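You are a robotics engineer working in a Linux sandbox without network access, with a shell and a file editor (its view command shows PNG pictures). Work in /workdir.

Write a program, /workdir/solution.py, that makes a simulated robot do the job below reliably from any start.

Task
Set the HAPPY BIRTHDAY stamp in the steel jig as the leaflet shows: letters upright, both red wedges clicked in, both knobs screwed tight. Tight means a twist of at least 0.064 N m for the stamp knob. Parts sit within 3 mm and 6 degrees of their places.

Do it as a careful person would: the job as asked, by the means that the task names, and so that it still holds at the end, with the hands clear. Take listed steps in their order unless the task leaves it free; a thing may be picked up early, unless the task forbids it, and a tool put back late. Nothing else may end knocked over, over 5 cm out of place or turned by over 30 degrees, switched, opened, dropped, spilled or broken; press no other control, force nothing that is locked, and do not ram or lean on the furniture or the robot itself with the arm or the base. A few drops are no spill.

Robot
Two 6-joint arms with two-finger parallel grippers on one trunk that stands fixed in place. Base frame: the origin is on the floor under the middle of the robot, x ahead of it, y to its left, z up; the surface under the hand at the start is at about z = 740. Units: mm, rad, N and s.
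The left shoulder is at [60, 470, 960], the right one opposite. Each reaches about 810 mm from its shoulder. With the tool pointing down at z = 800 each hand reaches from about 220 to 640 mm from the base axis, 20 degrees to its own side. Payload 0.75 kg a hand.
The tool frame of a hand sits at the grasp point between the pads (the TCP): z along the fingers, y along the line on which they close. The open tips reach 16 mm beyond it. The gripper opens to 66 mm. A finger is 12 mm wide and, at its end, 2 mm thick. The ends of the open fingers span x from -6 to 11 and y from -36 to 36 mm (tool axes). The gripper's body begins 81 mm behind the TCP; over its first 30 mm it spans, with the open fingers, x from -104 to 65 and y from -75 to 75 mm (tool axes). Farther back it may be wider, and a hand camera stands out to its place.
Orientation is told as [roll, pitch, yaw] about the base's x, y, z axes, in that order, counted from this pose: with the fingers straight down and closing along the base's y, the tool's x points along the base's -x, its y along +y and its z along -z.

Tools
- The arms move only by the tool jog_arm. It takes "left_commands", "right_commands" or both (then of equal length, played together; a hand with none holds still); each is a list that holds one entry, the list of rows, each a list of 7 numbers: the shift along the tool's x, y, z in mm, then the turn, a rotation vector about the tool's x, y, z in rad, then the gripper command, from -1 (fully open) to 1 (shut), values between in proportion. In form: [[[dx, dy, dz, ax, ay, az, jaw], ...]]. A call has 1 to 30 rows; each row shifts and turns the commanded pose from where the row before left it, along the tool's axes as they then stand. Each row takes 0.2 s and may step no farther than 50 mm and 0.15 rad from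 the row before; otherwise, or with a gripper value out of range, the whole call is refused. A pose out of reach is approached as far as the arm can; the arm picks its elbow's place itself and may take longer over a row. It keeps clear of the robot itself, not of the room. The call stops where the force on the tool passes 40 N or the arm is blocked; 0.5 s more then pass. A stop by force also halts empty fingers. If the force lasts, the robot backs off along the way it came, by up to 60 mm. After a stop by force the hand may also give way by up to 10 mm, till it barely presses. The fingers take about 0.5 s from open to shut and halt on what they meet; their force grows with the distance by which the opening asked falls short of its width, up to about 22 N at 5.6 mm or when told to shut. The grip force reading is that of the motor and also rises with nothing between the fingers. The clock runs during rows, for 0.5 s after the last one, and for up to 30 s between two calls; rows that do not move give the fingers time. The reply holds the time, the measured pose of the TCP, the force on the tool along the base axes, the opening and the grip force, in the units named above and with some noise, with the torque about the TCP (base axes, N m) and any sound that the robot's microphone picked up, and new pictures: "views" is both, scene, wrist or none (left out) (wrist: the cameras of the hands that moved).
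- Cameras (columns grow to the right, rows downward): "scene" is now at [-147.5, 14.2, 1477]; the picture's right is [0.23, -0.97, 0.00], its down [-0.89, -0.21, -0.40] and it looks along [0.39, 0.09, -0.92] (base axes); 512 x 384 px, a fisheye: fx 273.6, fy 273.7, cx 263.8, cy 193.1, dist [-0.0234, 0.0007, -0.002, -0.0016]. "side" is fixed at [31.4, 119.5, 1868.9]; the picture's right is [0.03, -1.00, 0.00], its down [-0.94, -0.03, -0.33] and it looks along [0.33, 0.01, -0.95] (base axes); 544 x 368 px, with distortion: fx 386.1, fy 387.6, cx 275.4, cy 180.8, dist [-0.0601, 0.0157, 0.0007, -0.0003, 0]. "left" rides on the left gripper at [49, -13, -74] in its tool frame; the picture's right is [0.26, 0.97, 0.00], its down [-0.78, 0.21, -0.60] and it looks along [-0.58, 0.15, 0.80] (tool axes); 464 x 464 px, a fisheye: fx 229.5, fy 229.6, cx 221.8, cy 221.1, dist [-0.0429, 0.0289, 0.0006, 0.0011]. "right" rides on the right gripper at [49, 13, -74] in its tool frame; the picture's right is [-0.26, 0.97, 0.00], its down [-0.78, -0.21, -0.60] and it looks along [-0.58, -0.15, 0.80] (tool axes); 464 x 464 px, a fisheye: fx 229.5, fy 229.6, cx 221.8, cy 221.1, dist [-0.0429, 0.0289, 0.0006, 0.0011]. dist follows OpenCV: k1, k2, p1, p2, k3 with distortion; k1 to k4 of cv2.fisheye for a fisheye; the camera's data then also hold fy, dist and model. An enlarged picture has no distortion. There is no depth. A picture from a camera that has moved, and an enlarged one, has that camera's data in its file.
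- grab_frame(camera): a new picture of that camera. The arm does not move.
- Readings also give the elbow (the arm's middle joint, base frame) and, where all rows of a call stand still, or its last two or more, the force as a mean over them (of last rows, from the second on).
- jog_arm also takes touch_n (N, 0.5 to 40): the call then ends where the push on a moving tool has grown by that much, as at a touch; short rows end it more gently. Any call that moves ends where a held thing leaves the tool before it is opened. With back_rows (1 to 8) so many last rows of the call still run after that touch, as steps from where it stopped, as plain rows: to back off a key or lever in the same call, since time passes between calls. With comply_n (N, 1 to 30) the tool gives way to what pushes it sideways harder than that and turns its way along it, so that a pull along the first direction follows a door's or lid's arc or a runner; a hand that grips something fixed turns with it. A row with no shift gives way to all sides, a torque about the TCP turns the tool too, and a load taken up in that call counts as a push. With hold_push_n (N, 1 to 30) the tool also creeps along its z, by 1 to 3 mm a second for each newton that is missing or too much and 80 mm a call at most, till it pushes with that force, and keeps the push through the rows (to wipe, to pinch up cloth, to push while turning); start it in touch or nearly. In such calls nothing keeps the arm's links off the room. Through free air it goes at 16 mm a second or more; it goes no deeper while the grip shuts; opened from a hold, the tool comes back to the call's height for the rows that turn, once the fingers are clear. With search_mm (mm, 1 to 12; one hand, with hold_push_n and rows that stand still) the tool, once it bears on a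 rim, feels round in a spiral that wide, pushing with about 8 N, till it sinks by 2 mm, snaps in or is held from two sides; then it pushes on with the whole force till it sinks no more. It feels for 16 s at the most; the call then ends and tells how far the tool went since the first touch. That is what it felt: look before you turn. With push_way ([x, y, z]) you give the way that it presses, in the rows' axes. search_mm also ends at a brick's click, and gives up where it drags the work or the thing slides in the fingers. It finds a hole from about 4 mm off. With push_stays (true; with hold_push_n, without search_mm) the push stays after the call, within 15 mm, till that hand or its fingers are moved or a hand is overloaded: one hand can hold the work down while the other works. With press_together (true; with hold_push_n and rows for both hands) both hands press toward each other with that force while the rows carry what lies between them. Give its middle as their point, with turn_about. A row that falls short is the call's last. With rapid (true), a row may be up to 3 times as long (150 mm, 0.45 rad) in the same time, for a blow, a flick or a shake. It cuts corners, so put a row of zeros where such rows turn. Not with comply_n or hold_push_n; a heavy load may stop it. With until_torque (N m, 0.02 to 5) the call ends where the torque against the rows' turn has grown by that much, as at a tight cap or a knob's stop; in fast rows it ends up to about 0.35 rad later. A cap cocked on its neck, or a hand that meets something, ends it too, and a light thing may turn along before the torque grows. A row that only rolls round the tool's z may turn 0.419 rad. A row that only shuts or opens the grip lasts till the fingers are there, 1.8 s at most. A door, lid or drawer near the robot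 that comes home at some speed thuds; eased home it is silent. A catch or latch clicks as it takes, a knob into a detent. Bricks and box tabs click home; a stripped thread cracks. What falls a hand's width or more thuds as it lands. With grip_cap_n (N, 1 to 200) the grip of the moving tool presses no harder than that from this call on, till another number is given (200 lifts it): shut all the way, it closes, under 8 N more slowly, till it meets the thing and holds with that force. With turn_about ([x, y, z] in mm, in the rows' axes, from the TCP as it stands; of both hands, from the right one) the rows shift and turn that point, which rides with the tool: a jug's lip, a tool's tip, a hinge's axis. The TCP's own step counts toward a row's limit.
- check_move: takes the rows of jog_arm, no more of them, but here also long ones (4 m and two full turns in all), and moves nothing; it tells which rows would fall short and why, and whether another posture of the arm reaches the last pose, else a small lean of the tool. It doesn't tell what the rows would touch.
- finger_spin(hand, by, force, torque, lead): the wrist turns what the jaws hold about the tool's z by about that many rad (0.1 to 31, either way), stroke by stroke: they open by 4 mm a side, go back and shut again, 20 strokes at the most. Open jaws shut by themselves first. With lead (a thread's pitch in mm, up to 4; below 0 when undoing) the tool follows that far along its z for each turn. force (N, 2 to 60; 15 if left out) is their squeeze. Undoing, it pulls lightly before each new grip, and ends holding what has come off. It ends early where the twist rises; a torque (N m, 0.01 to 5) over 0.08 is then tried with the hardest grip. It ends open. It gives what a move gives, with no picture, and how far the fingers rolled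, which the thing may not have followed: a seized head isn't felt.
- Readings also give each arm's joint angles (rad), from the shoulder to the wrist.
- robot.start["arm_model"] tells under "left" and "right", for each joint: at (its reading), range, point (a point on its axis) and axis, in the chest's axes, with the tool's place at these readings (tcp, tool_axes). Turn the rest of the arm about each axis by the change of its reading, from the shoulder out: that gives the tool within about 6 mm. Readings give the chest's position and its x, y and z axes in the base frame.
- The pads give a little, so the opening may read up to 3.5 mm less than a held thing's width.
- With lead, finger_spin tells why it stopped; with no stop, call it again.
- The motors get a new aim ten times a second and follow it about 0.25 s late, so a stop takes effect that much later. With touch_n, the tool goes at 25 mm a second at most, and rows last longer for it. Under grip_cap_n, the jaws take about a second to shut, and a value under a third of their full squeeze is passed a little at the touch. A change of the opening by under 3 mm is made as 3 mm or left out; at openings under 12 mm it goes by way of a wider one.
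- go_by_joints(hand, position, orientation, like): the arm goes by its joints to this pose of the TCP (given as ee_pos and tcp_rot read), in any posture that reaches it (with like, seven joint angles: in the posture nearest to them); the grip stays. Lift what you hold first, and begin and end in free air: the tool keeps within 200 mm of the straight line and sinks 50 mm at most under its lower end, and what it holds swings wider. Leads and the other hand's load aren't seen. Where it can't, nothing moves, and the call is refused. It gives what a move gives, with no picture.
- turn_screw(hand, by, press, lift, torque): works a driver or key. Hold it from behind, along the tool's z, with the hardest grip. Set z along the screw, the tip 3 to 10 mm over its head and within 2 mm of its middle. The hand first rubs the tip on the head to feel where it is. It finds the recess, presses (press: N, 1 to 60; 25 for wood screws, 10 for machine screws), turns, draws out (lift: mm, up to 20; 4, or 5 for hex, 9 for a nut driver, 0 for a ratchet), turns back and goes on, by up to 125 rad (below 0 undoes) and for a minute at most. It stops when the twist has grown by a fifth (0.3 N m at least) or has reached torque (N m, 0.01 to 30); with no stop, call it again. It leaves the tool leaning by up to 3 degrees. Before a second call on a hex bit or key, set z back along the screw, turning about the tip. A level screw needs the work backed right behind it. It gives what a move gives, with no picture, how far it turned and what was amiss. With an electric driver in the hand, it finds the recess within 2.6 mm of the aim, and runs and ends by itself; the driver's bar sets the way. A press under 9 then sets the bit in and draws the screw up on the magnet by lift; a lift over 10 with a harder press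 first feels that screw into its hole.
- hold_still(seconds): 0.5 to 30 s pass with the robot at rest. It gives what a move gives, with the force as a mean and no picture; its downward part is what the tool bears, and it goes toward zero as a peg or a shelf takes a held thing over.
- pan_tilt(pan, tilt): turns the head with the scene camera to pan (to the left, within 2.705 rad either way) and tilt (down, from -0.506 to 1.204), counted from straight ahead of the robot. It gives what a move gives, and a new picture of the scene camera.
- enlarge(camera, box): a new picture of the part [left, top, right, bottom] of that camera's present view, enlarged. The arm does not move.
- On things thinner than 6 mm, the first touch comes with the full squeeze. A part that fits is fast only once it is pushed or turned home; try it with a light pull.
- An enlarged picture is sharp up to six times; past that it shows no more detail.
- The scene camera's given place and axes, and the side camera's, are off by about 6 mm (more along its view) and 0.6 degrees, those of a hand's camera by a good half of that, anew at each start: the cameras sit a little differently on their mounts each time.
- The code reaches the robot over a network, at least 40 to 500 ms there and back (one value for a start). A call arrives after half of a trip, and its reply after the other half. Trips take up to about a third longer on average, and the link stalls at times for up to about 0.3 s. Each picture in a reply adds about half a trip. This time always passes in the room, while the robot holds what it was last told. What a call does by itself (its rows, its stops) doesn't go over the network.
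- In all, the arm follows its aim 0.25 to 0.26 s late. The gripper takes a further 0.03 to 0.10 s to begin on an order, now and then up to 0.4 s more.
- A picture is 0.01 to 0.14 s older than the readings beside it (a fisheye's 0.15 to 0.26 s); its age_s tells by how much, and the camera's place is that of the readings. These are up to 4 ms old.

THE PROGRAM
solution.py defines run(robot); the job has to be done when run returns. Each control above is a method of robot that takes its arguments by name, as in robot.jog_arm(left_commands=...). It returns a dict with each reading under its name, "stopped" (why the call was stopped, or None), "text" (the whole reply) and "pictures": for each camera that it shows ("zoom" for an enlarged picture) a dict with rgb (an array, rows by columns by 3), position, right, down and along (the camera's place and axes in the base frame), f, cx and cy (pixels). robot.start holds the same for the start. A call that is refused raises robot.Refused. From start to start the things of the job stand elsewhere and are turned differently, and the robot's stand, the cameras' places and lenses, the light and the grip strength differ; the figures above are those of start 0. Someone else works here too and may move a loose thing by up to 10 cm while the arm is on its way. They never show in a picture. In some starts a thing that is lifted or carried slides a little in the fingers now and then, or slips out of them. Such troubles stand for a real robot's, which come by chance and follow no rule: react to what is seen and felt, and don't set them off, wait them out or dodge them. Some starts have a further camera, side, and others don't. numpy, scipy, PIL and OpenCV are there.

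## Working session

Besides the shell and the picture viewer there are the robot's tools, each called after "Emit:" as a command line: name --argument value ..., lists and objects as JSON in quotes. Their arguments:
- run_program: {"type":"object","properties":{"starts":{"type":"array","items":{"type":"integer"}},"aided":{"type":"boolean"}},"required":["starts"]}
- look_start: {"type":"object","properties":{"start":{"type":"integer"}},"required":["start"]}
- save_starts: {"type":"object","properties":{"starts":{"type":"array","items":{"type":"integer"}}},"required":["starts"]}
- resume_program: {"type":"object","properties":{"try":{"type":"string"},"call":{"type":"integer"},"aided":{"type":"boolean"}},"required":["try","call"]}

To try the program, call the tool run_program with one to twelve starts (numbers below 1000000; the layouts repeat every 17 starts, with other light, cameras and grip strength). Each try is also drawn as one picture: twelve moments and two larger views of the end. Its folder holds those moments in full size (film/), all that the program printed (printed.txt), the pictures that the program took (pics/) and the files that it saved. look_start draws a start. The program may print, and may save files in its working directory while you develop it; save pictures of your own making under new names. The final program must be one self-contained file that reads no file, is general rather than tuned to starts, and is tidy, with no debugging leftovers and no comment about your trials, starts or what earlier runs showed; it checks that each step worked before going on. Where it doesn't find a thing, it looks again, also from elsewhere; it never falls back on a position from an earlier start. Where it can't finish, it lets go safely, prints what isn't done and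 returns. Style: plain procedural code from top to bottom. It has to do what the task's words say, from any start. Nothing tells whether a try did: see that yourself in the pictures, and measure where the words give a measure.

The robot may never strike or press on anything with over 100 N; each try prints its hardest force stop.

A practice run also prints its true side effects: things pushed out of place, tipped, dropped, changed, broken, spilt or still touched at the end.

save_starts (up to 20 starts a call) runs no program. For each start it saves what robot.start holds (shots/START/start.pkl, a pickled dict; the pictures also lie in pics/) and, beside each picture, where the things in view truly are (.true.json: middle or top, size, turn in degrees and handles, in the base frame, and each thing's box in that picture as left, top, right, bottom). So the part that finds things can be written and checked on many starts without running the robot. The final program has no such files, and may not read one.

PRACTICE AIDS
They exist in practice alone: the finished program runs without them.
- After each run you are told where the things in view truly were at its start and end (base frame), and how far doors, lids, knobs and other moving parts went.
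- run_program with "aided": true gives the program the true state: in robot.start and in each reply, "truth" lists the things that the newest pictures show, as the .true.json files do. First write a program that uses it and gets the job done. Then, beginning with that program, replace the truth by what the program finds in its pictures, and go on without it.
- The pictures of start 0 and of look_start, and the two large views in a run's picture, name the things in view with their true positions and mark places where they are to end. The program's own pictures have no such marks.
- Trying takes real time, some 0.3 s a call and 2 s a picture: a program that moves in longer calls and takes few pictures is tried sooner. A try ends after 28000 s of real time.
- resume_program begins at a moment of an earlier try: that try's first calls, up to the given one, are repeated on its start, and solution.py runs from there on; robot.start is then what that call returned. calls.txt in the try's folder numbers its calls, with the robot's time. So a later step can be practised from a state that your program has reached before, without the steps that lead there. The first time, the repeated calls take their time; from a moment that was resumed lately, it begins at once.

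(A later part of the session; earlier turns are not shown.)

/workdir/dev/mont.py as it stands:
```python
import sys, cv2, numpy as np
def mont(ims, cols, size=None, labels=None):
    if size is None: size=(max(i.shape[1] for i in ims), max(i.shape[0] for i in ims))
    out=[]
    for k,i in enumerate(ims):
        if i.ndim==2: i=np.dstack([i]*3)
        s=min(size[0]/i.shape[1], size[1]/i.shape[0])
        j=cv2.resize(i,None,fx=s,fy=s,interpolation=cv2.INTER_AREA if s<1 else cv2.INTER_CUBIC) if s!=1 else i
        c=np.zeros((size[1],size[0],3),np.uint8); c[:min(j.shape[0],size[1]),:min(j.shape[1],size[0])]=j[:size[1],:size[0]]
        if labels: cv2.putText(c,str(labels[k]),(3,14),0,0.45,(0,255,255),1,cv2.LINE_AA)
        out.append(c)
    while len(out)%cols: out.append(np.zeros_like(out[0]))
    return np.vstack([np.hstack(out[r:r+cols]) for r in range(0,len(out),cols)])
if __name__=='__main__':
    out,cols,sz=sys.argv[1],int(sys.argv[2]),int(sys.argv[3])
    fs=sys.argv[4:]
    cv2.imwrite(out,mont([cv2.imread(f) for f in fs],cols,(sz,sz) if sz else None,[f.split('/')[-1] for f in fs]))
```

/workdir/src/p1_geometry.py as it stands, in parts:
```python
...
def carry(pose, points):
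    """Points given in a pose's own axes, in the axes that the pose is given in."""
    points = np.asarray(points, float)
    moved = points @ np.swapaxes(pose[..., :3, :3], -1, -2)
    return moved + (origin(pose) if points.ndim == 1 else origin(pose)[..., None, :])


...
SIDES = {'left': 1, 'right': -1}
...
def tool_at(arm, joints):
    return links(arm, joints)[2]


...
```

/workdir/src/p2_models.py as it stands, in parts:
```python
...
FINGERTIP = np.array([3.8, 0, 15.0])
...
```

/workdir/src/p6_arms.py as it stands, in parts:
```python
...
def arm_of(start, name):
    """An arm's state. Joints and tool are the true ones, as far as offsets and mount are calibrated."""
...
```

```bash
cd /workdir && cat src/p8_calibration.py dev/hook.py dev/hook2.py dev/lib.py dev/lay.py; ls runs; ls runs/012_start0 | head -50
```

```text
# ---------------------------------------------------------------- taking pictures

def enlarged(cell, camera, view, points):
    """An enlarged picture of the part of a camera's whole view that holds these points."""
    pixels, size = project(view, points), np.array(view.rgb.shape[1::-1])
    low, high = np.clip(pixels.min(0), 0, size - 40), np.clip(pixels.max(0), 40, size)
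    box = [int(value) for value in (*low, *np.maximum(high, low + 40))]
    return view_of(cell.robot.enlarge(camera=camera, box=box)['pictures']['zoom'])


def head_view(cell):
    """A sharp view of the whole table, with the arms out of the way."""
    park(cell, *cell.arms)
    whole = view_of(cell.robot.grab_frame(camera='scene')['pictures']['scene'])
    tiles = [enlarged(cell, 'scene', whole, block((x - 155, x + 155), (y - 180, y + 180), (TABLE,)))
             for x in (350, 640) for y in (300, -40, -380)]
    view = stitch(whole, tiles)
    view.pose = cell.head_error @ view.pose
    return view


def hand_view(cell, arm, points):
    """An enlarged view of these points by a hand's camera, with the camera's true pose."""
    arm.lens.pose = arm.tool @ arm.mount
    nominal = arm.read @ arm.nominal_mount
    view = enlarged(cell, arm.name, arm.lens, points)
    locate(arm, rigid(origin(view.pose) - origin(nominal)) @ arm.read)
    view.pose = arm.lens.pose @ inv(nominal) @ view.pose
    return view


def around(centre, reach):
    return centre + reach * np.vstack([np.eye(3), -np.eye(3)])


# ---------------------------------------------------------------- calibration

def finger_outline(opening):
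    """A model of the open fingers' outline as the hand's camera sees it."""
    (tip_xs, root_xs), (tip_ys, root_ys), (tip_z, root_z) = FINGER
    points, ways = [], []
    for s in (-1, 1):
        inner, outer, inner_root, outer_root = s * (opening / 2 + np.array([*tip_ys, *root_ys]))
        back = np.array([tip_xs[0], inner, tip_z])
        for a, b, count in ((back, (tip_xs[1], inner, tip_z), 12), (back, (root_xs[0], inner_root, root_z), 20),
                            (np.array([tip_xs[1], outer, tip_z]), (17.1, outer_root, root_z), 20)):
            points += list(np.linspace(a, b, count + 2)[1:-1])
            ways += [unit(b - a)] * count
    facing = np.tile(unit(X - Z), (len(points), 1))
    return Record(faces=[], points=np.array(points), ways=np.array(ways), first=facing, second=facing,
                  sharp=np.ones(len(points), bool), middle=np.array([48.0, 0, -74]))


def see_fingers(cell, arm):
    """Points of the open fingers in the tool's axes, and the directions in which the hand's camera sees them."""
    outline = finger_outline(arm.width)
    view = hand_view(cell, arm, carry(arm.tool, block((-22, 24), (-58, 58), (-15, 25))))
    tool, share, _ = fit([view], outline, arm.tool, (2.5, 1.5, 4, 0.5, 0.5, 0.5), arm.tool)
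    points = outline.points[::8] if share > 0.5 else outline.points[:0]
    return points, unit(carry(inv(arm.tool @ arm.mount) @ tool, points))


def calibration_tour(cell, arm, marks, count):
    """Joint angles as unlike as can be, well clear of everything, from which the hand sees several marks."""
    random = np.random.default_rng(1).uniform
    places = random((260, -40, 845), (620, 520, 930), (3000, 3)) * (1, arm.side, 1)
    spin, lean, roll = random((0, 0, 0), (360, 50, 360), (3000, 3)).T * DEG
    joints = joints_for(arm, rigid(places) @ about(Z, spin) @ about(Y, lean) @ about(Z, roll) @ DOWN)
    joints = joints[strain(joints) < 0.5]
    cameras = tool_at(arm, joints) @ arm.mount
    sights = marks - origin(cameras)[:, None]
    ahead = (unit(sights) * cameras[:, None, :3, 2]).sum(2)
    shown = ((norm(sights, axis=2) < 330) & (ahead > 0.68) & (unit(sights)[..., 2] < -0.5)).sum(1)
    free = arm_clearance(arm, joints, WIDE_OPEN, obstacles(cell), 60) > 55
    joints = joints[free & (shown >= min(4, np.sort(shown * free)[-8 * count]))]
    scaled, chosen = joints / joints.std(0), [0]
    while len(chosen) < count:
        chosen.append(norm(scaled[:, None] - scaled[chosen], axis=2).min(1).argmax())
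    tour = [arm.joints]
    while chosen:
        tour.append(joints[chosen.pop(np.abs(joints[chosen] - tour[-1]).max(1).argmin())])
    return tour[1:]


def sightings(view, stamps, reach):
    """Which of the stamps' tops a view shows, and in which directions of the camera's own axes."""
    numbers, ways = [], []
    for number, stamp in enumerate(stamps):
        top = carry(stamp.pose, STAMP_HEIGHT * Z)
        sight = top - origin(view.pose)
        if in_picture(view, project(view, top), 15) and norm(sight) < 1.6 * view.focal[0] and unit(sight)[2] < -0.4:
            scores = likeness(view, stamp.pose, [stamp.sign], reach)[0]
            if scores[1:-1, 1:-1].max() > 0.72:
                numbers.append(number)
                ways.append(unit(carry(inv(view.pose) @ stamp.pose, peak_of(scores) + STAMP_HEIGHT * Z)))
    return np.array(numbers, int), np.reshape(ways, (-1, 3))


def adjust(cell, head, shots, fingers, stamps, reach):
    """Find the head camera's pose, the joint offsets, the cameras' mounts and the stamps' places that best agree.

    Returns the smaller of the two arms' counts of sightings that agree with the result.
    """
    nominal = inv(cell.head_error) @ head.pose
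    tops = np.array([carry(stamp.pose, STAMP_HEIGHT * Z) for stamp in stamps])
    from_head, from_hands = sightings(head, stamps, 4), []
    for arm, taken in zip(cell.arms, shots):
        rows = []
        for shot, (view, joints) in enumerate(taken):
            view.pose = tool_at(arm, joints + arm.offsets) @ arm.mount
            rows += [(shot, number, *way) for number, way in zip(*sightings(view, stamps, reach))]
        rows = np.reshape(rows, (-1, 5))
        from_hands.append((np.array([joints for _, joints in taken]), *rows[:, :2].T.astype(int), rows[:, 2:]))
    spreads = np.array([[7, 7, 7, 0.012, 0.012, 0.012]] + [[0.015] * 3 + [0.05] * 3, [2, 2, 4, 0.008, 0.008, 0.008]] * 2)

    def unpack(x):
        values = x[:30].reshape(5, 6) * spreads
        mounts = [arm.nominal_mount @ rigid(*values[2 + 2 * k].reshape(2, 3)) for k, arm in enumerate(cell.arms)]
        shifts = np.c_[x[30:].reshape(-1, 2), np.zeros(len(stamps))]
        return nominal @ rigid(*values[0].reshape(2, 3)), values[1::2], mounts, shifts

    def errors(x):
        camera, offsets, mounts, shifts = unpack(x)
        parts = [(unit(carry(inv(camera), (tops + shifts)[from_head[0]])) - from_head[1]) / 0.0005]
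        for arm, offset, mount, (joints, shot, number, ways) in zip(cell.arms, offsets, mounts, from_hands):
            back = inv(tool_at(arm, joints + offset) @ mount)[shot]
            parts.append((unit(carry(back, (tops + shifts)[number, None])[:, 0]) - ways) / 0.002)
        return parts + [(unit(carry(inv(mount), points)) - ways) / 0.001 for mount, (points, ways) in zip(mounts, fingers)]

    x = np.zeros(30 + 2 * len(stamps))
    for scale in (30, 8, 3, 1.5):
        for _ in range(2):
            weights = [1 / np.hypot(1, norm(part, axis=1, keepdims=True) / scale) for part in errors(x)]
            x = least_squares(lambda y: np.r_[np.vstack([w * e for w, e in zip(weights, errors(y))]).ravel(),
                                              y[:30], y[30:] / 30], x, max_nfev=3).x
    head.pose, offsets, mounts, shifts = unpack(x)
    cell.head_error = head.pose @ inv(nominal)
    for arm, arm.offsets, arm.mount in zip(cell.arms, offsets, mounts):
        locate(arm, arm.read)
    for stamp, shift in zip(stamps, shifts):
        stamp.pose = rigid(shift) @ stamp.pose
    return min((norm(part, axis=1) < 3).sum() for part in errors(x)[1:3])


def calibrate(cell, head):
    """Let both hands look at the stamps from many sides, and work out where cameras and tools truly are."""
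    stamps = [thing for thing in cell.things if thing.sign and upright(thing)]
    if len(stamps) < 8:
        raise Trouble('too few stamps can be read to calibrate by')
    marks = np.array([carry(stamp.pose, STAMP_HEIGHT * Z) for stamp in stamps])
    shots, fingers = [], []
    for arm in cell.arms:
        fingers.append(see_fingers(cell, arm))
        shots.append([])
        for joints in calibration_tour(cell, arm, marks, 12):
            travel(cell, arm, tool_at(arm, joints))
            view = view_of(cell.robot.grab_frame(camera=arm.name)['pictures'][arm.name])
            shots[-1].append((view, joints_for(arm, view.pose @ inv(arm.nominal_mount))))
    for reach in (50, 12, 4):
        agreeing = adjust(cell, head, shots, fingers, stamps, reach)
    if agreeing < 25:
        raise Trouble('the calibration does not agree with the pictures')


# ======== development hook
import pickle, time, traceback, copy
np.set_printoptions(suppress=True, linewidth=220, precision=2)
DEV = Record(calls=0, t=0.0, moves=[], cell=None, truth=None, n=0, t0=time.time())
class _Spy:
    def __init__(s, robot): s.r = robot; s.start = robot.start; s.Refused = robot.Refused
    def __getattr__(s, name):
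        f = getattr(s.r, name)
        def g(**kw):
            DEV.calls += 1
            r = f(**kw)
            DEV.t = r.get('time_s', DEV.t)
            if r.get('truth'): DEV.truth = r['truth']
            odd = [l for l in r['text'].split('\n') if not l.startswith(('time_s', 'left_', 'right_', 'chest', 'head pan', 'left joints', 'right joints'))]
            if name not in ('enlarge', 'grab_frame', 'pan_tilt') and (odd or r['stopped']): say('REPLY', name, {k: v for k, v in kw.items() if 'commands' not in k}, r['stopped'], odd)
            return r
        return g
def say(*a): print(f'[{DEV.calls} {DEV.t:.0f}s]', *a, flush=True)
def _wrap(name, after=None, before=None):
    f = globals().get(name)
    if f is None: return
    def g(*a, **k):
        b = before(*a, **k) if before else None
        r = f(*a, **k)
        if after: after(r, b, *a, **k)
        return r
    globals()[name] = g
def _keep(name, x):
    pickle.dump(x, open(name, 'wb'))
def _state(cell):
    return {k: v for k, v in vars(cell).items() if k != 'robot'}
def _adjust_before(cell, head, shots, fingers, stamps, reach):
    if reach == 50: _keep('cal.pkl', (_state(cell), head, shots, fingers, stamps, DEV.truth0))
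_wrap('adjust', lambda r, b, cell, *a: say('adjust', a[-1], r, *[(arm.offsets / DEG, origin(inv(arm.nominal_mount) @ arm.mount), turn_of(inv(arm.nominal_mount) @ arm.mount) / DEG) for arm in cell.arms]) if a[-1] == 4 else None, _adjust_before)
_wrap('follow', lambda r, b, cell, arm, path, **k: DEV.moves.append((arm.name, DEV.calls, *b, path[-1].copy(), arm.joints.copy(), arm.lean.copy(), len(path), bool(k), bool(arm.load))), lambda cell, arm, path, **k: (arm.joints.copy(), arm.lean.copy()))
def _surveyed(r, b, view, *a):
    things = r[1]
    say('survey', {k: sum(t.kind.name == k for t in things) for k in ('leaflet', 'jig', 'frame', 'wedge', 'knob')}, ''.join(sorted((t.sign or '?') + ('' if upright(t) else '_') for t in things if t.kind.name == 'stamp')), r[0])
    if DEV.truth:
        c = np.array([middle_of(t)[:2] for t in things])
        e = np.array([c[norm(c - t['centre'][:2], axis=1).argmin()] - t['centre'][:2] for t in DEV.truth if 'centre' in t])
        say('  vs truth', np.median(e, 0), np.sort(norm(e, axis=1))[-4:])
    _draw(view, [(t.kind.shape, t.pose) for t in things], [], 'survey')
_wrap('survey', _surveyed)
def _draw(view, items, screens, tag):
    im = (255 * (view.rgb[..., ::-1] / 255.) ** 0.75).astype(np.uint8).copy()
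    for k, (shape, pose) in enumerate(items):
        for u in project(view, carry(pose, shape.points[edges_in_view(view, shape, pose, list(screens))])):
            cv2.circle(im, tuple(np.round(u * 16).astype(int)), 18, (0, 255, 255), -1, cv2.LINE_AA, 4)
    DEV.n += 1
    cv2.imwrite(f'v{DEV.calls:04d}_{DEV.n:03d}_{tag}.jpg', im, [cv2.IMWRITE_JPEG_QUALITY, 88])
_wrap('head_view', before=lambda cell: setattr(DEV, 'cell', cell))
_wrap('see_fingers', lambda r, b, cell, arm: say('fingers', arm.name, len(r[0])))
exec(open('/workdir/dev/hook2.py').read())
_run = run
def run(robot):
    DEV.truth0 = robot.start.get('truth')
    try:
        _run(_Spy(robot))
    except Exception:
        traceback.print_exc(file=__import__('sys').stdout)
    finally:
        say('end; real %.0f s' % (time.time() - DEV.t0))
        _keep('moves.pkl', DEV.moves)
        if DEV.cell: _keep('cell.pkl', _state(DEV.cell))
_fit = fit
def fit(views, shape, pose, spread, axes=None, screens=()):
    r = _fit(views, shape, pose, spread, axes, screens)
    DEV.fit = (views, shape, pose, spread, axes, screens, r)
    return r
def _measured(ok, b, cell, arm, view, thing, spread, axes=None):
    _, shape, pose, _, _, screens, (p, share, left) = DEV.fit
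    A = np.eye(3) if axes is None else axes[:3, :3]
    tag = thing.kind.name + (thing.sign or '').replace('*', 'f') + ('H' if thing is arm.load else '')
    say('  fit', arm.name[0], tag, 'share %.2f' % share, (carry(p, shape.middle) - carry(pose, shape.middle)) @ A, turn_of(p @ inv(pose)) @ A / DEG, 'z %.1f w %.1f' % (p[2, 3] - TABLE, arm.width))
    _draw(view, [(shape, p)], screens, tag)
    _keep(f'f{DEV.calls:04d}_{DEV.n:03d}.pkl', (cv2.imencode('.png', view.rgb)[1], {k: v for k, v in vars(view).items() if k != 'rgb'}, thing.kind.name, thing.sign, pose, spread, axes, screens, p, share))
_wrap('measure', _measured)
def _planned(m, b, cell, thing, *a):
    say('PLAN', thing.kind.name, thing.sign, origin(thing.pose)[:2].round(), m and (m.arm.name, 'tilt %.0f' % (np.arccos(-(thing.pose @ m.approach)[2, 2]) / DEG), m.width, round(float(m.gap), 1), bool(m.last), origin(m.target)[:2].round(), round(float(m.cost), 1)))
_wrap('plan_move', _planned)
_wrap('settle', lambda r, b, cell, arm, tool, tol, point=FINGERTIP: say('    settle', r, DEV.calls - b, miss(arm, tool, point), turn_of(tool @ inv(arm.tool)) / DEG) if DEV.calls - b > 2 or not r else None, lambda *a: DEV.calls)
_wrap('lower_into', lambda r, b, cell, arm, tool, *a: say('  LOWER', r, DEV.calls - b[0], 'before', b[1], 'after', miss(arm, tool, origin(arm.hold))), lambda cell, arm, tool, *a: (DEV.calls, miss(arm, tool, origin(arm.hold))))
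import sys, glob, pickle, time
sys.path.insert(0, '/workdir/dev')
for _f in sorted(glob.glob('/workdir/src/p*.py')): exec(compile(open(_f).read(), _f, 'exec'))
from mont import mont
np.set_printoptions(suppress=True, linewidth=200, precision=2)
def overlay(view, items, screens=(), gamma=0.7, scale=1.0):
    im = cv2.resize((255*(view.rgb[..., ::-1]/255.)**gamma).astype(np.uint8), None, fx=scale, fy=scale, interpolation=cv2.INTER_CUBIC)
    for shape, pose, col in items:
        for u in project(view, carry(pose, shape.points[edges_in_view(view, shape, pose, list(screens))])):
            cv2.circle(im, tuple(np.round(((u + .5)*scale - .5)*16).astype(int)), 13, col, -1, cv2.LINE_AA, 4)
    return im
def survey_log(s):
    return pickle.load(open(glob.glob(f'/workdir/runs/00[89]_start{s}/log.pkl')[0], 'rb'))
exec(open('dev/lib.py').read())
LAY=pickle.load(open('dev/layouts.pkl','rb')); S=pickle.load(open('shots/0/start.pkl','rb'))
K={'frame':FRAME,'jig':JIG,'wedge':WEDGE,'knob':KNOB,'leaflet':LEAFLET}
def cell_of(s):
    b,L=LAY[s]; things=[]
    for n,sg,p in L:
        if n=='stamp' and sg is None: sg='*'
        t=thing_of(K.get(n) or (FLOWER_STAMP if sg=='*' else LETTER_STAMP),p); t.sign=sg; things.append(t)
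    return Record(arms=[arm_of(S,n) for n in SIDES],things=things,bounds=b)
002_start6
003_start0
004_start0
005_start0
006_start0
007_start0
007_start13
007_start3
008_start17
008_start18
008_start19
008_start20
008_start21
008_start22
008_start23
008_start24
008_start25
009_start26
009_start27
009_start28
009_start29
009_start30
009_start31
009_start32
009_start33
010_start3
011_start0
012_start0
cal.pkl
calls.txt
cell.pkl
f0073_003.pkl
f0080_004.pkl
f0082_005.pkl
f0090_006.pkl
f0092_007.pkl
f0100_008.pkl
f0102_009.pkl
f0102_010.pkl
f0106_011.pkl
f0106_012.pkl
f0114_013.pkl
f0114_014.pkl
f0122_015.pkl
f0122_016.pkl
f0130_017.pkl
f0130_018.pkl
film
film.png
moves.pkl
pics
printed.txt
solution.py
v0010_001_survey.jpg
v0071_002_survey.jpg
v0073_003_frame.jpg
v0080_004_frameH.jpg
v0082_005_frameH.jpg
v0090_006_frame.jpg
v0092_007_stampf.jpg
v0100_008_stampfH.jpg
v0102_009_stampfH.jpg
v0102_010_frame.jpg
v0106_011_stampfH.jpg
v0106_012_frame.jpg
v0114_013_stampfH.jpg
v0114_014_frame.jpg
v0122_015_stampfH.jpg
v0122_016_frame.jpg
v0130_017_stampfH.jpg
v0130_018_frame.jpg
```

```bash
cd /workdir && cat runs/012_start0/printed.txt | cut -c1-220 | head -80; cat > dev/t_moves.py <<'E'
exec(open('dev/lib.py').read())
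M=pickle.load(open(sys.argv[1]+'/moves.pkl','rb'))
S=pickle.load(open('shots/0/start.pkl','rb'))
arms={n:arm_of(S,n) for n in SIDES}
np.set_printoptions(precision=1)
for name,call,j0,l0,goal,j1,l1,n,opt,load in M:
    if call<int(sys.argv[2]): continue
    a=arms[name]
    print(name[0],call,n,int(load),'want',1e3*(goal-j0),'lean',l1,'err',1e3*(j1-goal),'tip',carry(tool_at(a,j1),FINGERTIP)-carry(tool_at(a,goal),FINGERTIP))
E
python3 dev/t_moves.py runs/012_start0 70
```

```text
[10 7s] survey {'leaflet': 1, 'jig': 1, 'frame': 1, 'wedge': 2, 'knob': 2} **AABDEHHIKLPPRTYY (array([ 226., -654.]), array([930., 570.]))
[11 7s] fingers left 13
[36 68s] fingers right 13
[63 133s] adjust 4 36 (array([-0.6 ,  0.28, -0.49,  0.78, -0.67,  1.24]), array([-2.3 , -1.23, -2.35]), array([ 0.04, -0.18, -0.69])) (array([-0.9 , -0.38,  0.64,  1.36, -0.3 ,  0.39]), array([ 3.93, -1.14,  1.25]), arra
[71 143s] survey {'leaflet': 1, 'jig': 1, 'frame': 1, 'wedge': 2, 'knob': 2} **AABDEHHIKLPPRTYY (array([ 222., -646.]), array([930., 578.]))
[71 143s] PLAN frame None [ 588. -186.] ('right', 'tilt 10', np.float64(21.0), 4.5, True, array([453., -35.]), 4.7)
[73 158s]   fit r frame share 0.80 [ 0.21  0.22 -0.62] [-0.39 -0.19  0.21] z -0.8 w 66.1
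[80 170s]   fit r frameH share 0.92 [ 0.38 -0.32 -0.21] [0.48 0.26 0.33] z 45.9 w 20.9
[82 173s]   fit r frameH share 0.88 [ 0.18  0.08 -0.1 ] [ 0.25 -0.19 -0.13] z 57.8 w 20.9
[86 180s]   LOWER True 2 before [ -0.1   -0.28 -11.79] after [ 0.09 -0.87 -0.77]
[90 186s]   fit r frame share 0.84 [ 0.28  0.14 -0.2 ] [-0.57 -0.02  0.18] z 7.7 w 65.8
[90 186s] PLAN stamp * [ 476. -266.] ('right', 'tilt 15', np.float64(20.0), 4.5, True, array([474., -87.]), 3.3)
[92 190s]   fit r stampf share 0.83 [ 0.35 -1.   -1.59] [-0.1  -0.17 -0.96] z -1.7 w 65.8
[100 202s]   fit r stampfH share 0.77 [ 1.07 -0.27 -0.57] [0.26 0.32 0.29] z 38.5 w 19.1
[102 207s]   fit r stampfH share 0.68 [-0.73 -0.52  0.5 ] [ 0.53 -1.35  1.23] z 55.7 w 19.1
[102 207s]   fit r frame share 0.97 [-0.38 -0.35 -1.17] [0.22 0.43 0.13] z 6.5 w 19.1
[105 212s]     settle True 3 [0.45 1.26 0.61] [ 0.4  -0.09 -0.13]
[106 212s]   fit r stampfH share 0.66 [ 0.55  0.4  -0.62] [-0.42  0.93 -1.04] z 29.4 w 19.1
[106 212s]   fit r frame share 0.80 [ 0.13 -0.03  0.83] [ 0.31  0.14 -0.16] z 7.4 w 19.1
[113 222s]     settle False 7 [-1.23 -0.43  0.18] [ 0.05  0.1  -0.1 ]
[114 222s]   fit r stampfH share 0.64 [0.15 0.16 0.05] [-0.11  0.39 -0.3 ] z 25.3 w 19.1
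[114 222s]   fit r frame share 0.79 [0.04 0.07 0.11] [ 0.22 -0.05  0.06] z 7.5 w 19.1
[121 231s]     settle False 7 [-0.99 -0.54 -0.63] [-0.19  0.18  0.23]
[122 231s]   fit r stampfH share 0.65 [0.14 0.04 0.07] [-0.07  0.11 -0.15] z 25.8 w 19.1
[122 231s]   fit r frame share 0.80 [ 0.08 -0.08 -0.08] [0.06 0.   0.02] z 7.4 w 19.1
[129 241s]     settle False 7 [-0.23 -0.82 -1.3 ] [-0.42 -0.07 -0.09]
[130 241s]   fit r stampfH share 0.72 [ 0.51  0.31 -0.83] [-1.12  0.72 -1.01] z 27.4 w 19.1
[130 241s]   fit r frame share 0.83 [0.07 0.03 0.26] [ 0.02 -0.02 -0.02] z 7.6 w 19.1
[137 250s]     settle False 7 [-0.55 -1.39 -0.75] [-0.23  0.21 -0.25]
Traceback (most recent call last):
  File "solution.py", line 1462, in run
    _run(_Spy(robot))
    ~~~~^^^^^^^^^^^^^
  File "solution.py", line 1382, in run
    set_stamp(cell, frame, y, number)
    ~~~~~~~~~^^^^^^^^^^^^^^^^^^^^^^^^
  File "solution.py", line 1352, in set_stamp
    tool = line_up(cell, arm, frame, entry, FRAME_HEIGHT + 2.5, (0.3, 1.5, 1.2))
  File "solution.py", line 1339, in line_up
    raise Trouble(f'the {arm.load.kind.name} cannot be held steady over its place')
<run_path>.Trouble: the stamp cannot be held steady over its place
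[137 250s] end; real 120 s
r 72 20 0 want [  487.6  1575.7 -1525.8   150.8   -83.   1930.8] lean [ 0.5  0.5 -0.5  0.5 -0.5  0.5] err [  0.5  31.9 -17.6  -2.    6.9  -5.3] tip [ -1.9  -0.9 -13.6]
r 75 8 0 want [  2.4  19.   32.5  -2.3 -71.3 -12.4] lean [ 0.5  0.5  0.5  0.5 -0.5 -0.5] err [ 1.2 -1.1 -8.1 -5.5 14.9  4.3] tip [-0.6 -0.5  2.7]
r 76 3 0 want [ -1.2  15.6  10.    6.4 -31.2  -7.3] lean [-0.5  0.5  0.5  0.5 -0.5 -0.5] err [ 1.2 -0.2  3.2  2.1 -6.9 -1.1] tip [ 0.1  1.2 -0.7]
r 77 3 0 want [-1.2 15.6 -2.9 -1.1 -8.6 -1.7] lean [-0.5  0.5 -0.5  0.1 -0.5 -0.5] err [ -0.1   6.  -11.5  -0.2   7.4  -1.2] tip [ 0.5  0.2 -0.2]
r 79 8 1 want [  0.3 -86.7 -12.5  -5.2  95.9  19.6] lean [-0.2 -0.5 -0.5 -0.5  0.5  0.5] err [-0.4  7.8  8.8 -2.   0.  -4.5] tip [-3.1 -2.  -7.3]
r 81 9 1 want [ 364.7 -173.5  317.1  -33.8 -233.6  452.1] lean [ 0.5  0.5  0.5 -0.5 -0.5  0.5] err [  2.7  -8.1  -2.3 -15.1  -1.5  12.2] tip [2.5 0.5 5.1]
r 83 6 1 want [ -1.5  50.2  24.5  19.2 -67.8 -18.2] lean [-0.5  0.5  0.5  0.5 -0.5 -0.5] err [ 0.8  1.4 -3.  -4.3  1.4  4.1] tip [ 0.5  0.1 -0. ]
r 84 2 1 want [-0.8  5.4  4.1  4.9 -9.2 -5.3] lean [-0.5  0.5  0.5  0.5 -0.5 -0.5] err [ 0.6  1.4 -2.1 -1.   0.7  2.3] tip [ 0.1  0.3 -0.2]
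r 85 5 1 want [ -0.6  14.4   3.7   2.5 -17.9  -5. ] lean [-0.5  0.5  0.5  0.5 -0.5 -0.5] err [-0.8 -1.6  1.9  5.6 -3.  -5.1] tip [-0.1  0.6  0.6]
r 86 3 1 want [ 0.8  8.8 -1.5 -5.  -4.5  3.9] lean [-0.5  0.5  0.5  0.5 -0.5 -0.5] err [-0.5 -3.1  0.7  5.3 -0.4 -4.3] tip [-0.1  0.8  1.7]
r 88 7 0 want [  1.  -74.7 -16.3 -14.2  91.3  20. ] lean [-0.5 -0.5 -0.5 -0.5  0.5  0.5] err [-2.7  1.  -0.8  8.1  2.  -4.6] tip [-0.1 -0.1 -0.2]
r 91 10 0 want [-196.4 -266.1  517.1 -454.2 -105.3 -556.9] lean [-0.5  0.5  0.5 -0.5 -0.5 -0.5] err [  1.9 -10.6   5.5   8.7 -11.5  -2.2] tip [0.  3.4 3.1]
r 94 5 0 want [ -2.9  52.   -0.2 -17.9 -31.7  37.4] lean [-0.5  0.5  0.5 -0.5 -0.5  0.5] err [ 1.7 -2.1 -1.   2.5  3.5  2. ] tip [-0.5  0.9  1.1]
r 95 3 0 want [ -1.7  20.5   3.3  -7.6 -23.1   6.5] lean [-0.5  0.5  0.5 -0.5 -0.5  0.5] err [-0.   6.  -4.4  0.6  2.7  2.1] tip [ 0.  -0.  -1.7]
r 96 2 0 want [ 0.  -6.   4.4 -0.6 -2.7 -2.1] lean [-0.5 -0.5  0.5 -0.5 -0.5 -0.2] err [-0.5  2.1  2.  -1.3 -4.8 -0.2] tip [-0.  -0.3 -1.4]
r 97 2 0 want [  0.5  16.8  -0.6  -3.9 -14.4   8.8] lean [ 0.   0.5  0.1 -0.5 -0.5  0.5] err [-0.4  0.1 -0.  -4.2  0.3  2.8] tip [ 0.5 -0.7  0.1]
r 99 6 1 want [  0.6 -78.6 -11.8  23.1  85.5 -37.4] lean [ 0.5 -0.5 -0.5  0.5  0.5 -0.5] err [-0.5  1.3 -5.9  6.  12.  -6.1] tip [-0.8 -0.1  0.7]
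r 101 23 1 want [  110.3   194.   -432.3   545.8    59.3 -2734.1] lean [ 0.5  0.5 -0.5  0.5  0.5 -0.5] err [ 3.2 -4.5  7.8 -7.3 -5.7 -1.6] tip [-0.9 -0.3 -0. ]
r 103 5 1 want [ -3.   56.6 -17.8   4.1 -10.4 -26.8] lean [-0.5  0.5 -0.5  0.5 -0.5 -0.5] err [ 1.2  4.2 -5.6 -2.4 -3.9  3. ] tip [ 1.3  1.3 -0.7]
r 104 2 1 want [-1.2 -4.2  5.6  2.4  3.9 -3. ] lean [-0.5 -0.5  0.5  0.5  0.5 -0.5] err [-2.7  4.2  0.   2.9  5.1 -2.6] tip [-0.7 -1.7 -2.4]
r 105 2 1 want [ 2.7 -4.2 -0.  -2.9 -5.1  2.6] lean [ 0.5 -0.5  0.5 -0.5 -0.5  0.4] err [ 0.5  1.4 -1.6 -5.7  5.6  1.7] tip [-0.4 -1.1 -0.6]
r 107 2 1 want [ -6.6  -3.5  25.3  28.  -41.4  -2.3] lean [-0.5 -0.5  0.5  0.5 -0.5 -0.4] err [-1.6 -2.7  2.   2.1 -6.1 -0.7] tip [1.3 0.2 1.1]
r 108 2 1 want [ 1.6  2.7 -2.  -2.1  6.1  0.7] lean [ 0.5  0.5 -0.5 -0.2  0.5 -0.2] err [-0.3 -3.1  0.7  2.7  0.6 -3.3] tip [-0.   0.4  1.6]
r 109 2 1 want [ 0.3  3.1 -0.7 -2.7 -0.6  3.3] lean [ 0.5  0.5 -0.5 -0.5  0.3  0.5] err [-0.8  3.4 -7.   4.5  4.4 -4.5] tip [0.4 0.9 0.2]
r 110 2 1 want [ 0.8 -3.4  7.  -4.5 -4.4  4.5] lean [ 0.5 -0.5  0.5 -0.5 -0.5  0.5] err [ 0.6  1.5  6.1 -4.9 -4.4  6.5] tip [-0.8 -1.4 -2.8]
r 111 2 1 want [-0.6 -1.5 -6.1  4.9  4.4 -6.5] lean [-0.1 -0.5 -0.5  0.5  0.5 -0.5] err [ 1.3 -1.1  3.6 -3.6 -0.4  2.6] tip [-0.9 -0.6 -0.6]
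r 112 2 1 want [-1.3  1.1 -3.6  3.6  0.4 -2.6] lean [-0.5  0.5 -0.5  0.5  0.5 -0.5] err [-1.3 -1.6 -5.9  4.8  5.6 -4.4] tip [0.8 0.9 2.7]
r 113 2 1 want [ 1.3  1.6  5.9 -4.8 -5.6  4.4] lean [ 0.5  0.5  0.5 -0.5 -0.5  0.5] err [-0.2  4.2 -7.7 -2.1  2.9 -0.4] tip [ 1.2  0.4 -0.2]
r 115 2 1 want [ -3.3  -8.9  18.5  13.  -15.7  -6.2] lean [-0.5 -0.5  0.5  0.5 -0.5 -0.5] err [ -0.1  -9.1  20.6   4.3 -14.1  -3.8] tip [-1.9 -1.2 -0.6]
r 116 2 1 want [  0.1   9.1 -20.6  -4.3  14.1   3.8] lean [-0.4  0.5 -0.5 -0.5  0.5  0.5] err [-0.3 -3.4  1.6 -0.9  2.1 -0.4] tip [-0.2 -0.5  1.3]
r 117 2 1 want [ 0.3  3.4 -1.6  0.9 -2.1  0.4] lean [-0.1  0.5 -0.5 -0.2 -0.2  0.5] err [  0.1   6.3 -15.   -0.    7.8   0.9] tip [1.6 1.7 0.8]
r 118 2 1 want [-0.1 -6.3 15.   0.  -7.8 -0.9] lean [-0.2 -0.5  0.5 -0.2 -0.5  0.2] err [ -0.2  -2.8  14.9  -1.8 -11.6   3.3] tip [-1.2 -1.9 -2.7]
r 119 2 1 want [  0.2   2.8 -14.9   1.8  11.6  -3.3] lean [ 0.   0.5 -0.5  0.4  0.5 -0.5] err [-0.3 -1.5 -1.6  0.2  5.4 -1.7] tip [-0.3 -0.2  1.2]
r 120 2 1 want [ 0.3  1.5  1.6 -0.2 -5.4  1.7] lean [ 0.3  0.5  0.5  0.3 -0.5  0.1] err [-0.7  0.6 -2.6  3.7  5.  -4.3] tip [-0.4  0.2  0.4]
r 121 2 1 want [ 0.7 -0.6  2.6 -3.7 -5.   4.3] lean [ 0.5 -0.1  0.5 -0.5 -0.5  0.5] err [-0.4 -1.   0.4  0.9 -4.4  2.2] tip [0.9 0.5 0.6]
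r 123 2 1 want [-0.7 -1.7  4.3  2.   0.3 -2.9] lean [-0.2 -0.5  0.5  0.2 -0.4 -0.5] err [ 0.3 -0.4 -1.9 -0.7  1.3  1.8] tip [0.3 0.3 0.8]
r 124 2 1 want [-0.3  0.4  1.9  0.7 -1.3 -1.8] lean [-0.5 -0.1  0.5  0.4 -0.5 -0.5] err [-0.5 -0.6  7.2  2.4 -5.1 -4.5] tip [-0.9 -0.8 -1.6]
r 125 2 1 want [ 0.5  0.6 -7.2 -2.4  5.1  4.5] lean [ 0.   0.5 -0.5 -0.4  0.5  0.5] err [ 1.1 -0.1 -2.3 -5.8  1.8  3.4] tip [ 0.4 -0.1  0.5]
r 126 2 1 want [-1.1  0.1  2.3  5.8 -1.8 -3.4] lean [-0.5  0.5  0.5  0.5 -0.1 -0.5] err [ 1.3  4.4 -6.5 -5.7  9.7  3.4] tip [-0.6 -0.4 -0.9]
r 127 2 1 want [-1.3 -4.4  6.5  5.7 -9.7 -3.4] lean [-0.5 -0.5  0.5  0.5 -0.5 -0.5] err [ 0.8  2.6 -1.8  5.5 -3.6 -1.8] tip [-0.   1.6 -0.6]
r 128 2 1 want [-0.8 -2.6  1.8 -5.5  3.6  1.8] lean [-0.5 -0.5  0.5 -0.5  0.5  0.1] err [-1.7 -0.5 -1.2 -3.6  4.1  4.1] tip [ 0.6 -1.4  0.4]
r 129 2 1 want [ 1.7  0.5  1.2  3.6 -4.1 -4.1] lean [ 0.5 -0.   0.5  0.5 -0.5 -0.5] err [-2.  -1.7  0.1  8.5 -0.3 -7.6] tip [0.3 0.7 1.3]
r 131 2 1 want [  3.2 -11.8  30.1  -4.9 -39.9  21. ] lean [ 0.5 -0.5  0.5 -0.5 -0.5  0.5] err [ 2.3  4.9 -4.1 -9.9 -2.3  9.3] tip [ 0.8  0.1 -1.8]
r 132 2 1 want [-2.3 -4.9  4.1  9.9  2.3 -9.3] lean [-0.5 -0.5  0.5  0.5  0.3 -0.5] err [ 0.4 -6.   7.8  2.5 -2.7 -0.9] tip [-1.1 -0.2  1.2]
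r 133 2 1 want [-0.4  6.  -7.8 -2.5  2.7  0.9] lean [-0.5  0.5 -0.5 -0.3  0.5 -0.2] err [ 0.3 -1.  -3.9 -1.5  1.8 -1.1] tip [0.8 0.7 1.6]
r 134 2 1 want [-0.3  1.   3.9  1.5 -1.8  1.1] lean [-0.5  0.5  0.5  0.2 -0.1  0.2] err [-0.1  2.3 -6.8  0.6  4.2 -0. ] tip [0.7 0.8 0.7]
r 135 2 1 want [ 0.1 -2.3  6.8 -0.6 -4.2  0. ] lean [-0.4 -0.5  0.5 -0.  -0.5  0.2] err [-0.4  0.9  4.5  3.  -4.3  3.1] tip [-0.7 -0.3 -1.6]
r 136 2 1 want [ 0.4 -0.9 -4.5 -3.   4.3 -3.1] lean [ 0.  -0.5 -0.5 -0.5  0.5 -0.5] err [ 1.8 -0.  -1.1 -5.3  3.9  3.5] tip [-0.6 -0.2  0. ]
r 137 2 1 want [-1.8  0.   1.1  5.3 -3.9 -3.5] lean [-0.5 -0.5  0.2  0.5 -0.5 -0.5] err [ 0.7  0.  -2.   2.4 -2.3 -5.5] tip [0.5 1.3 0.8]
```

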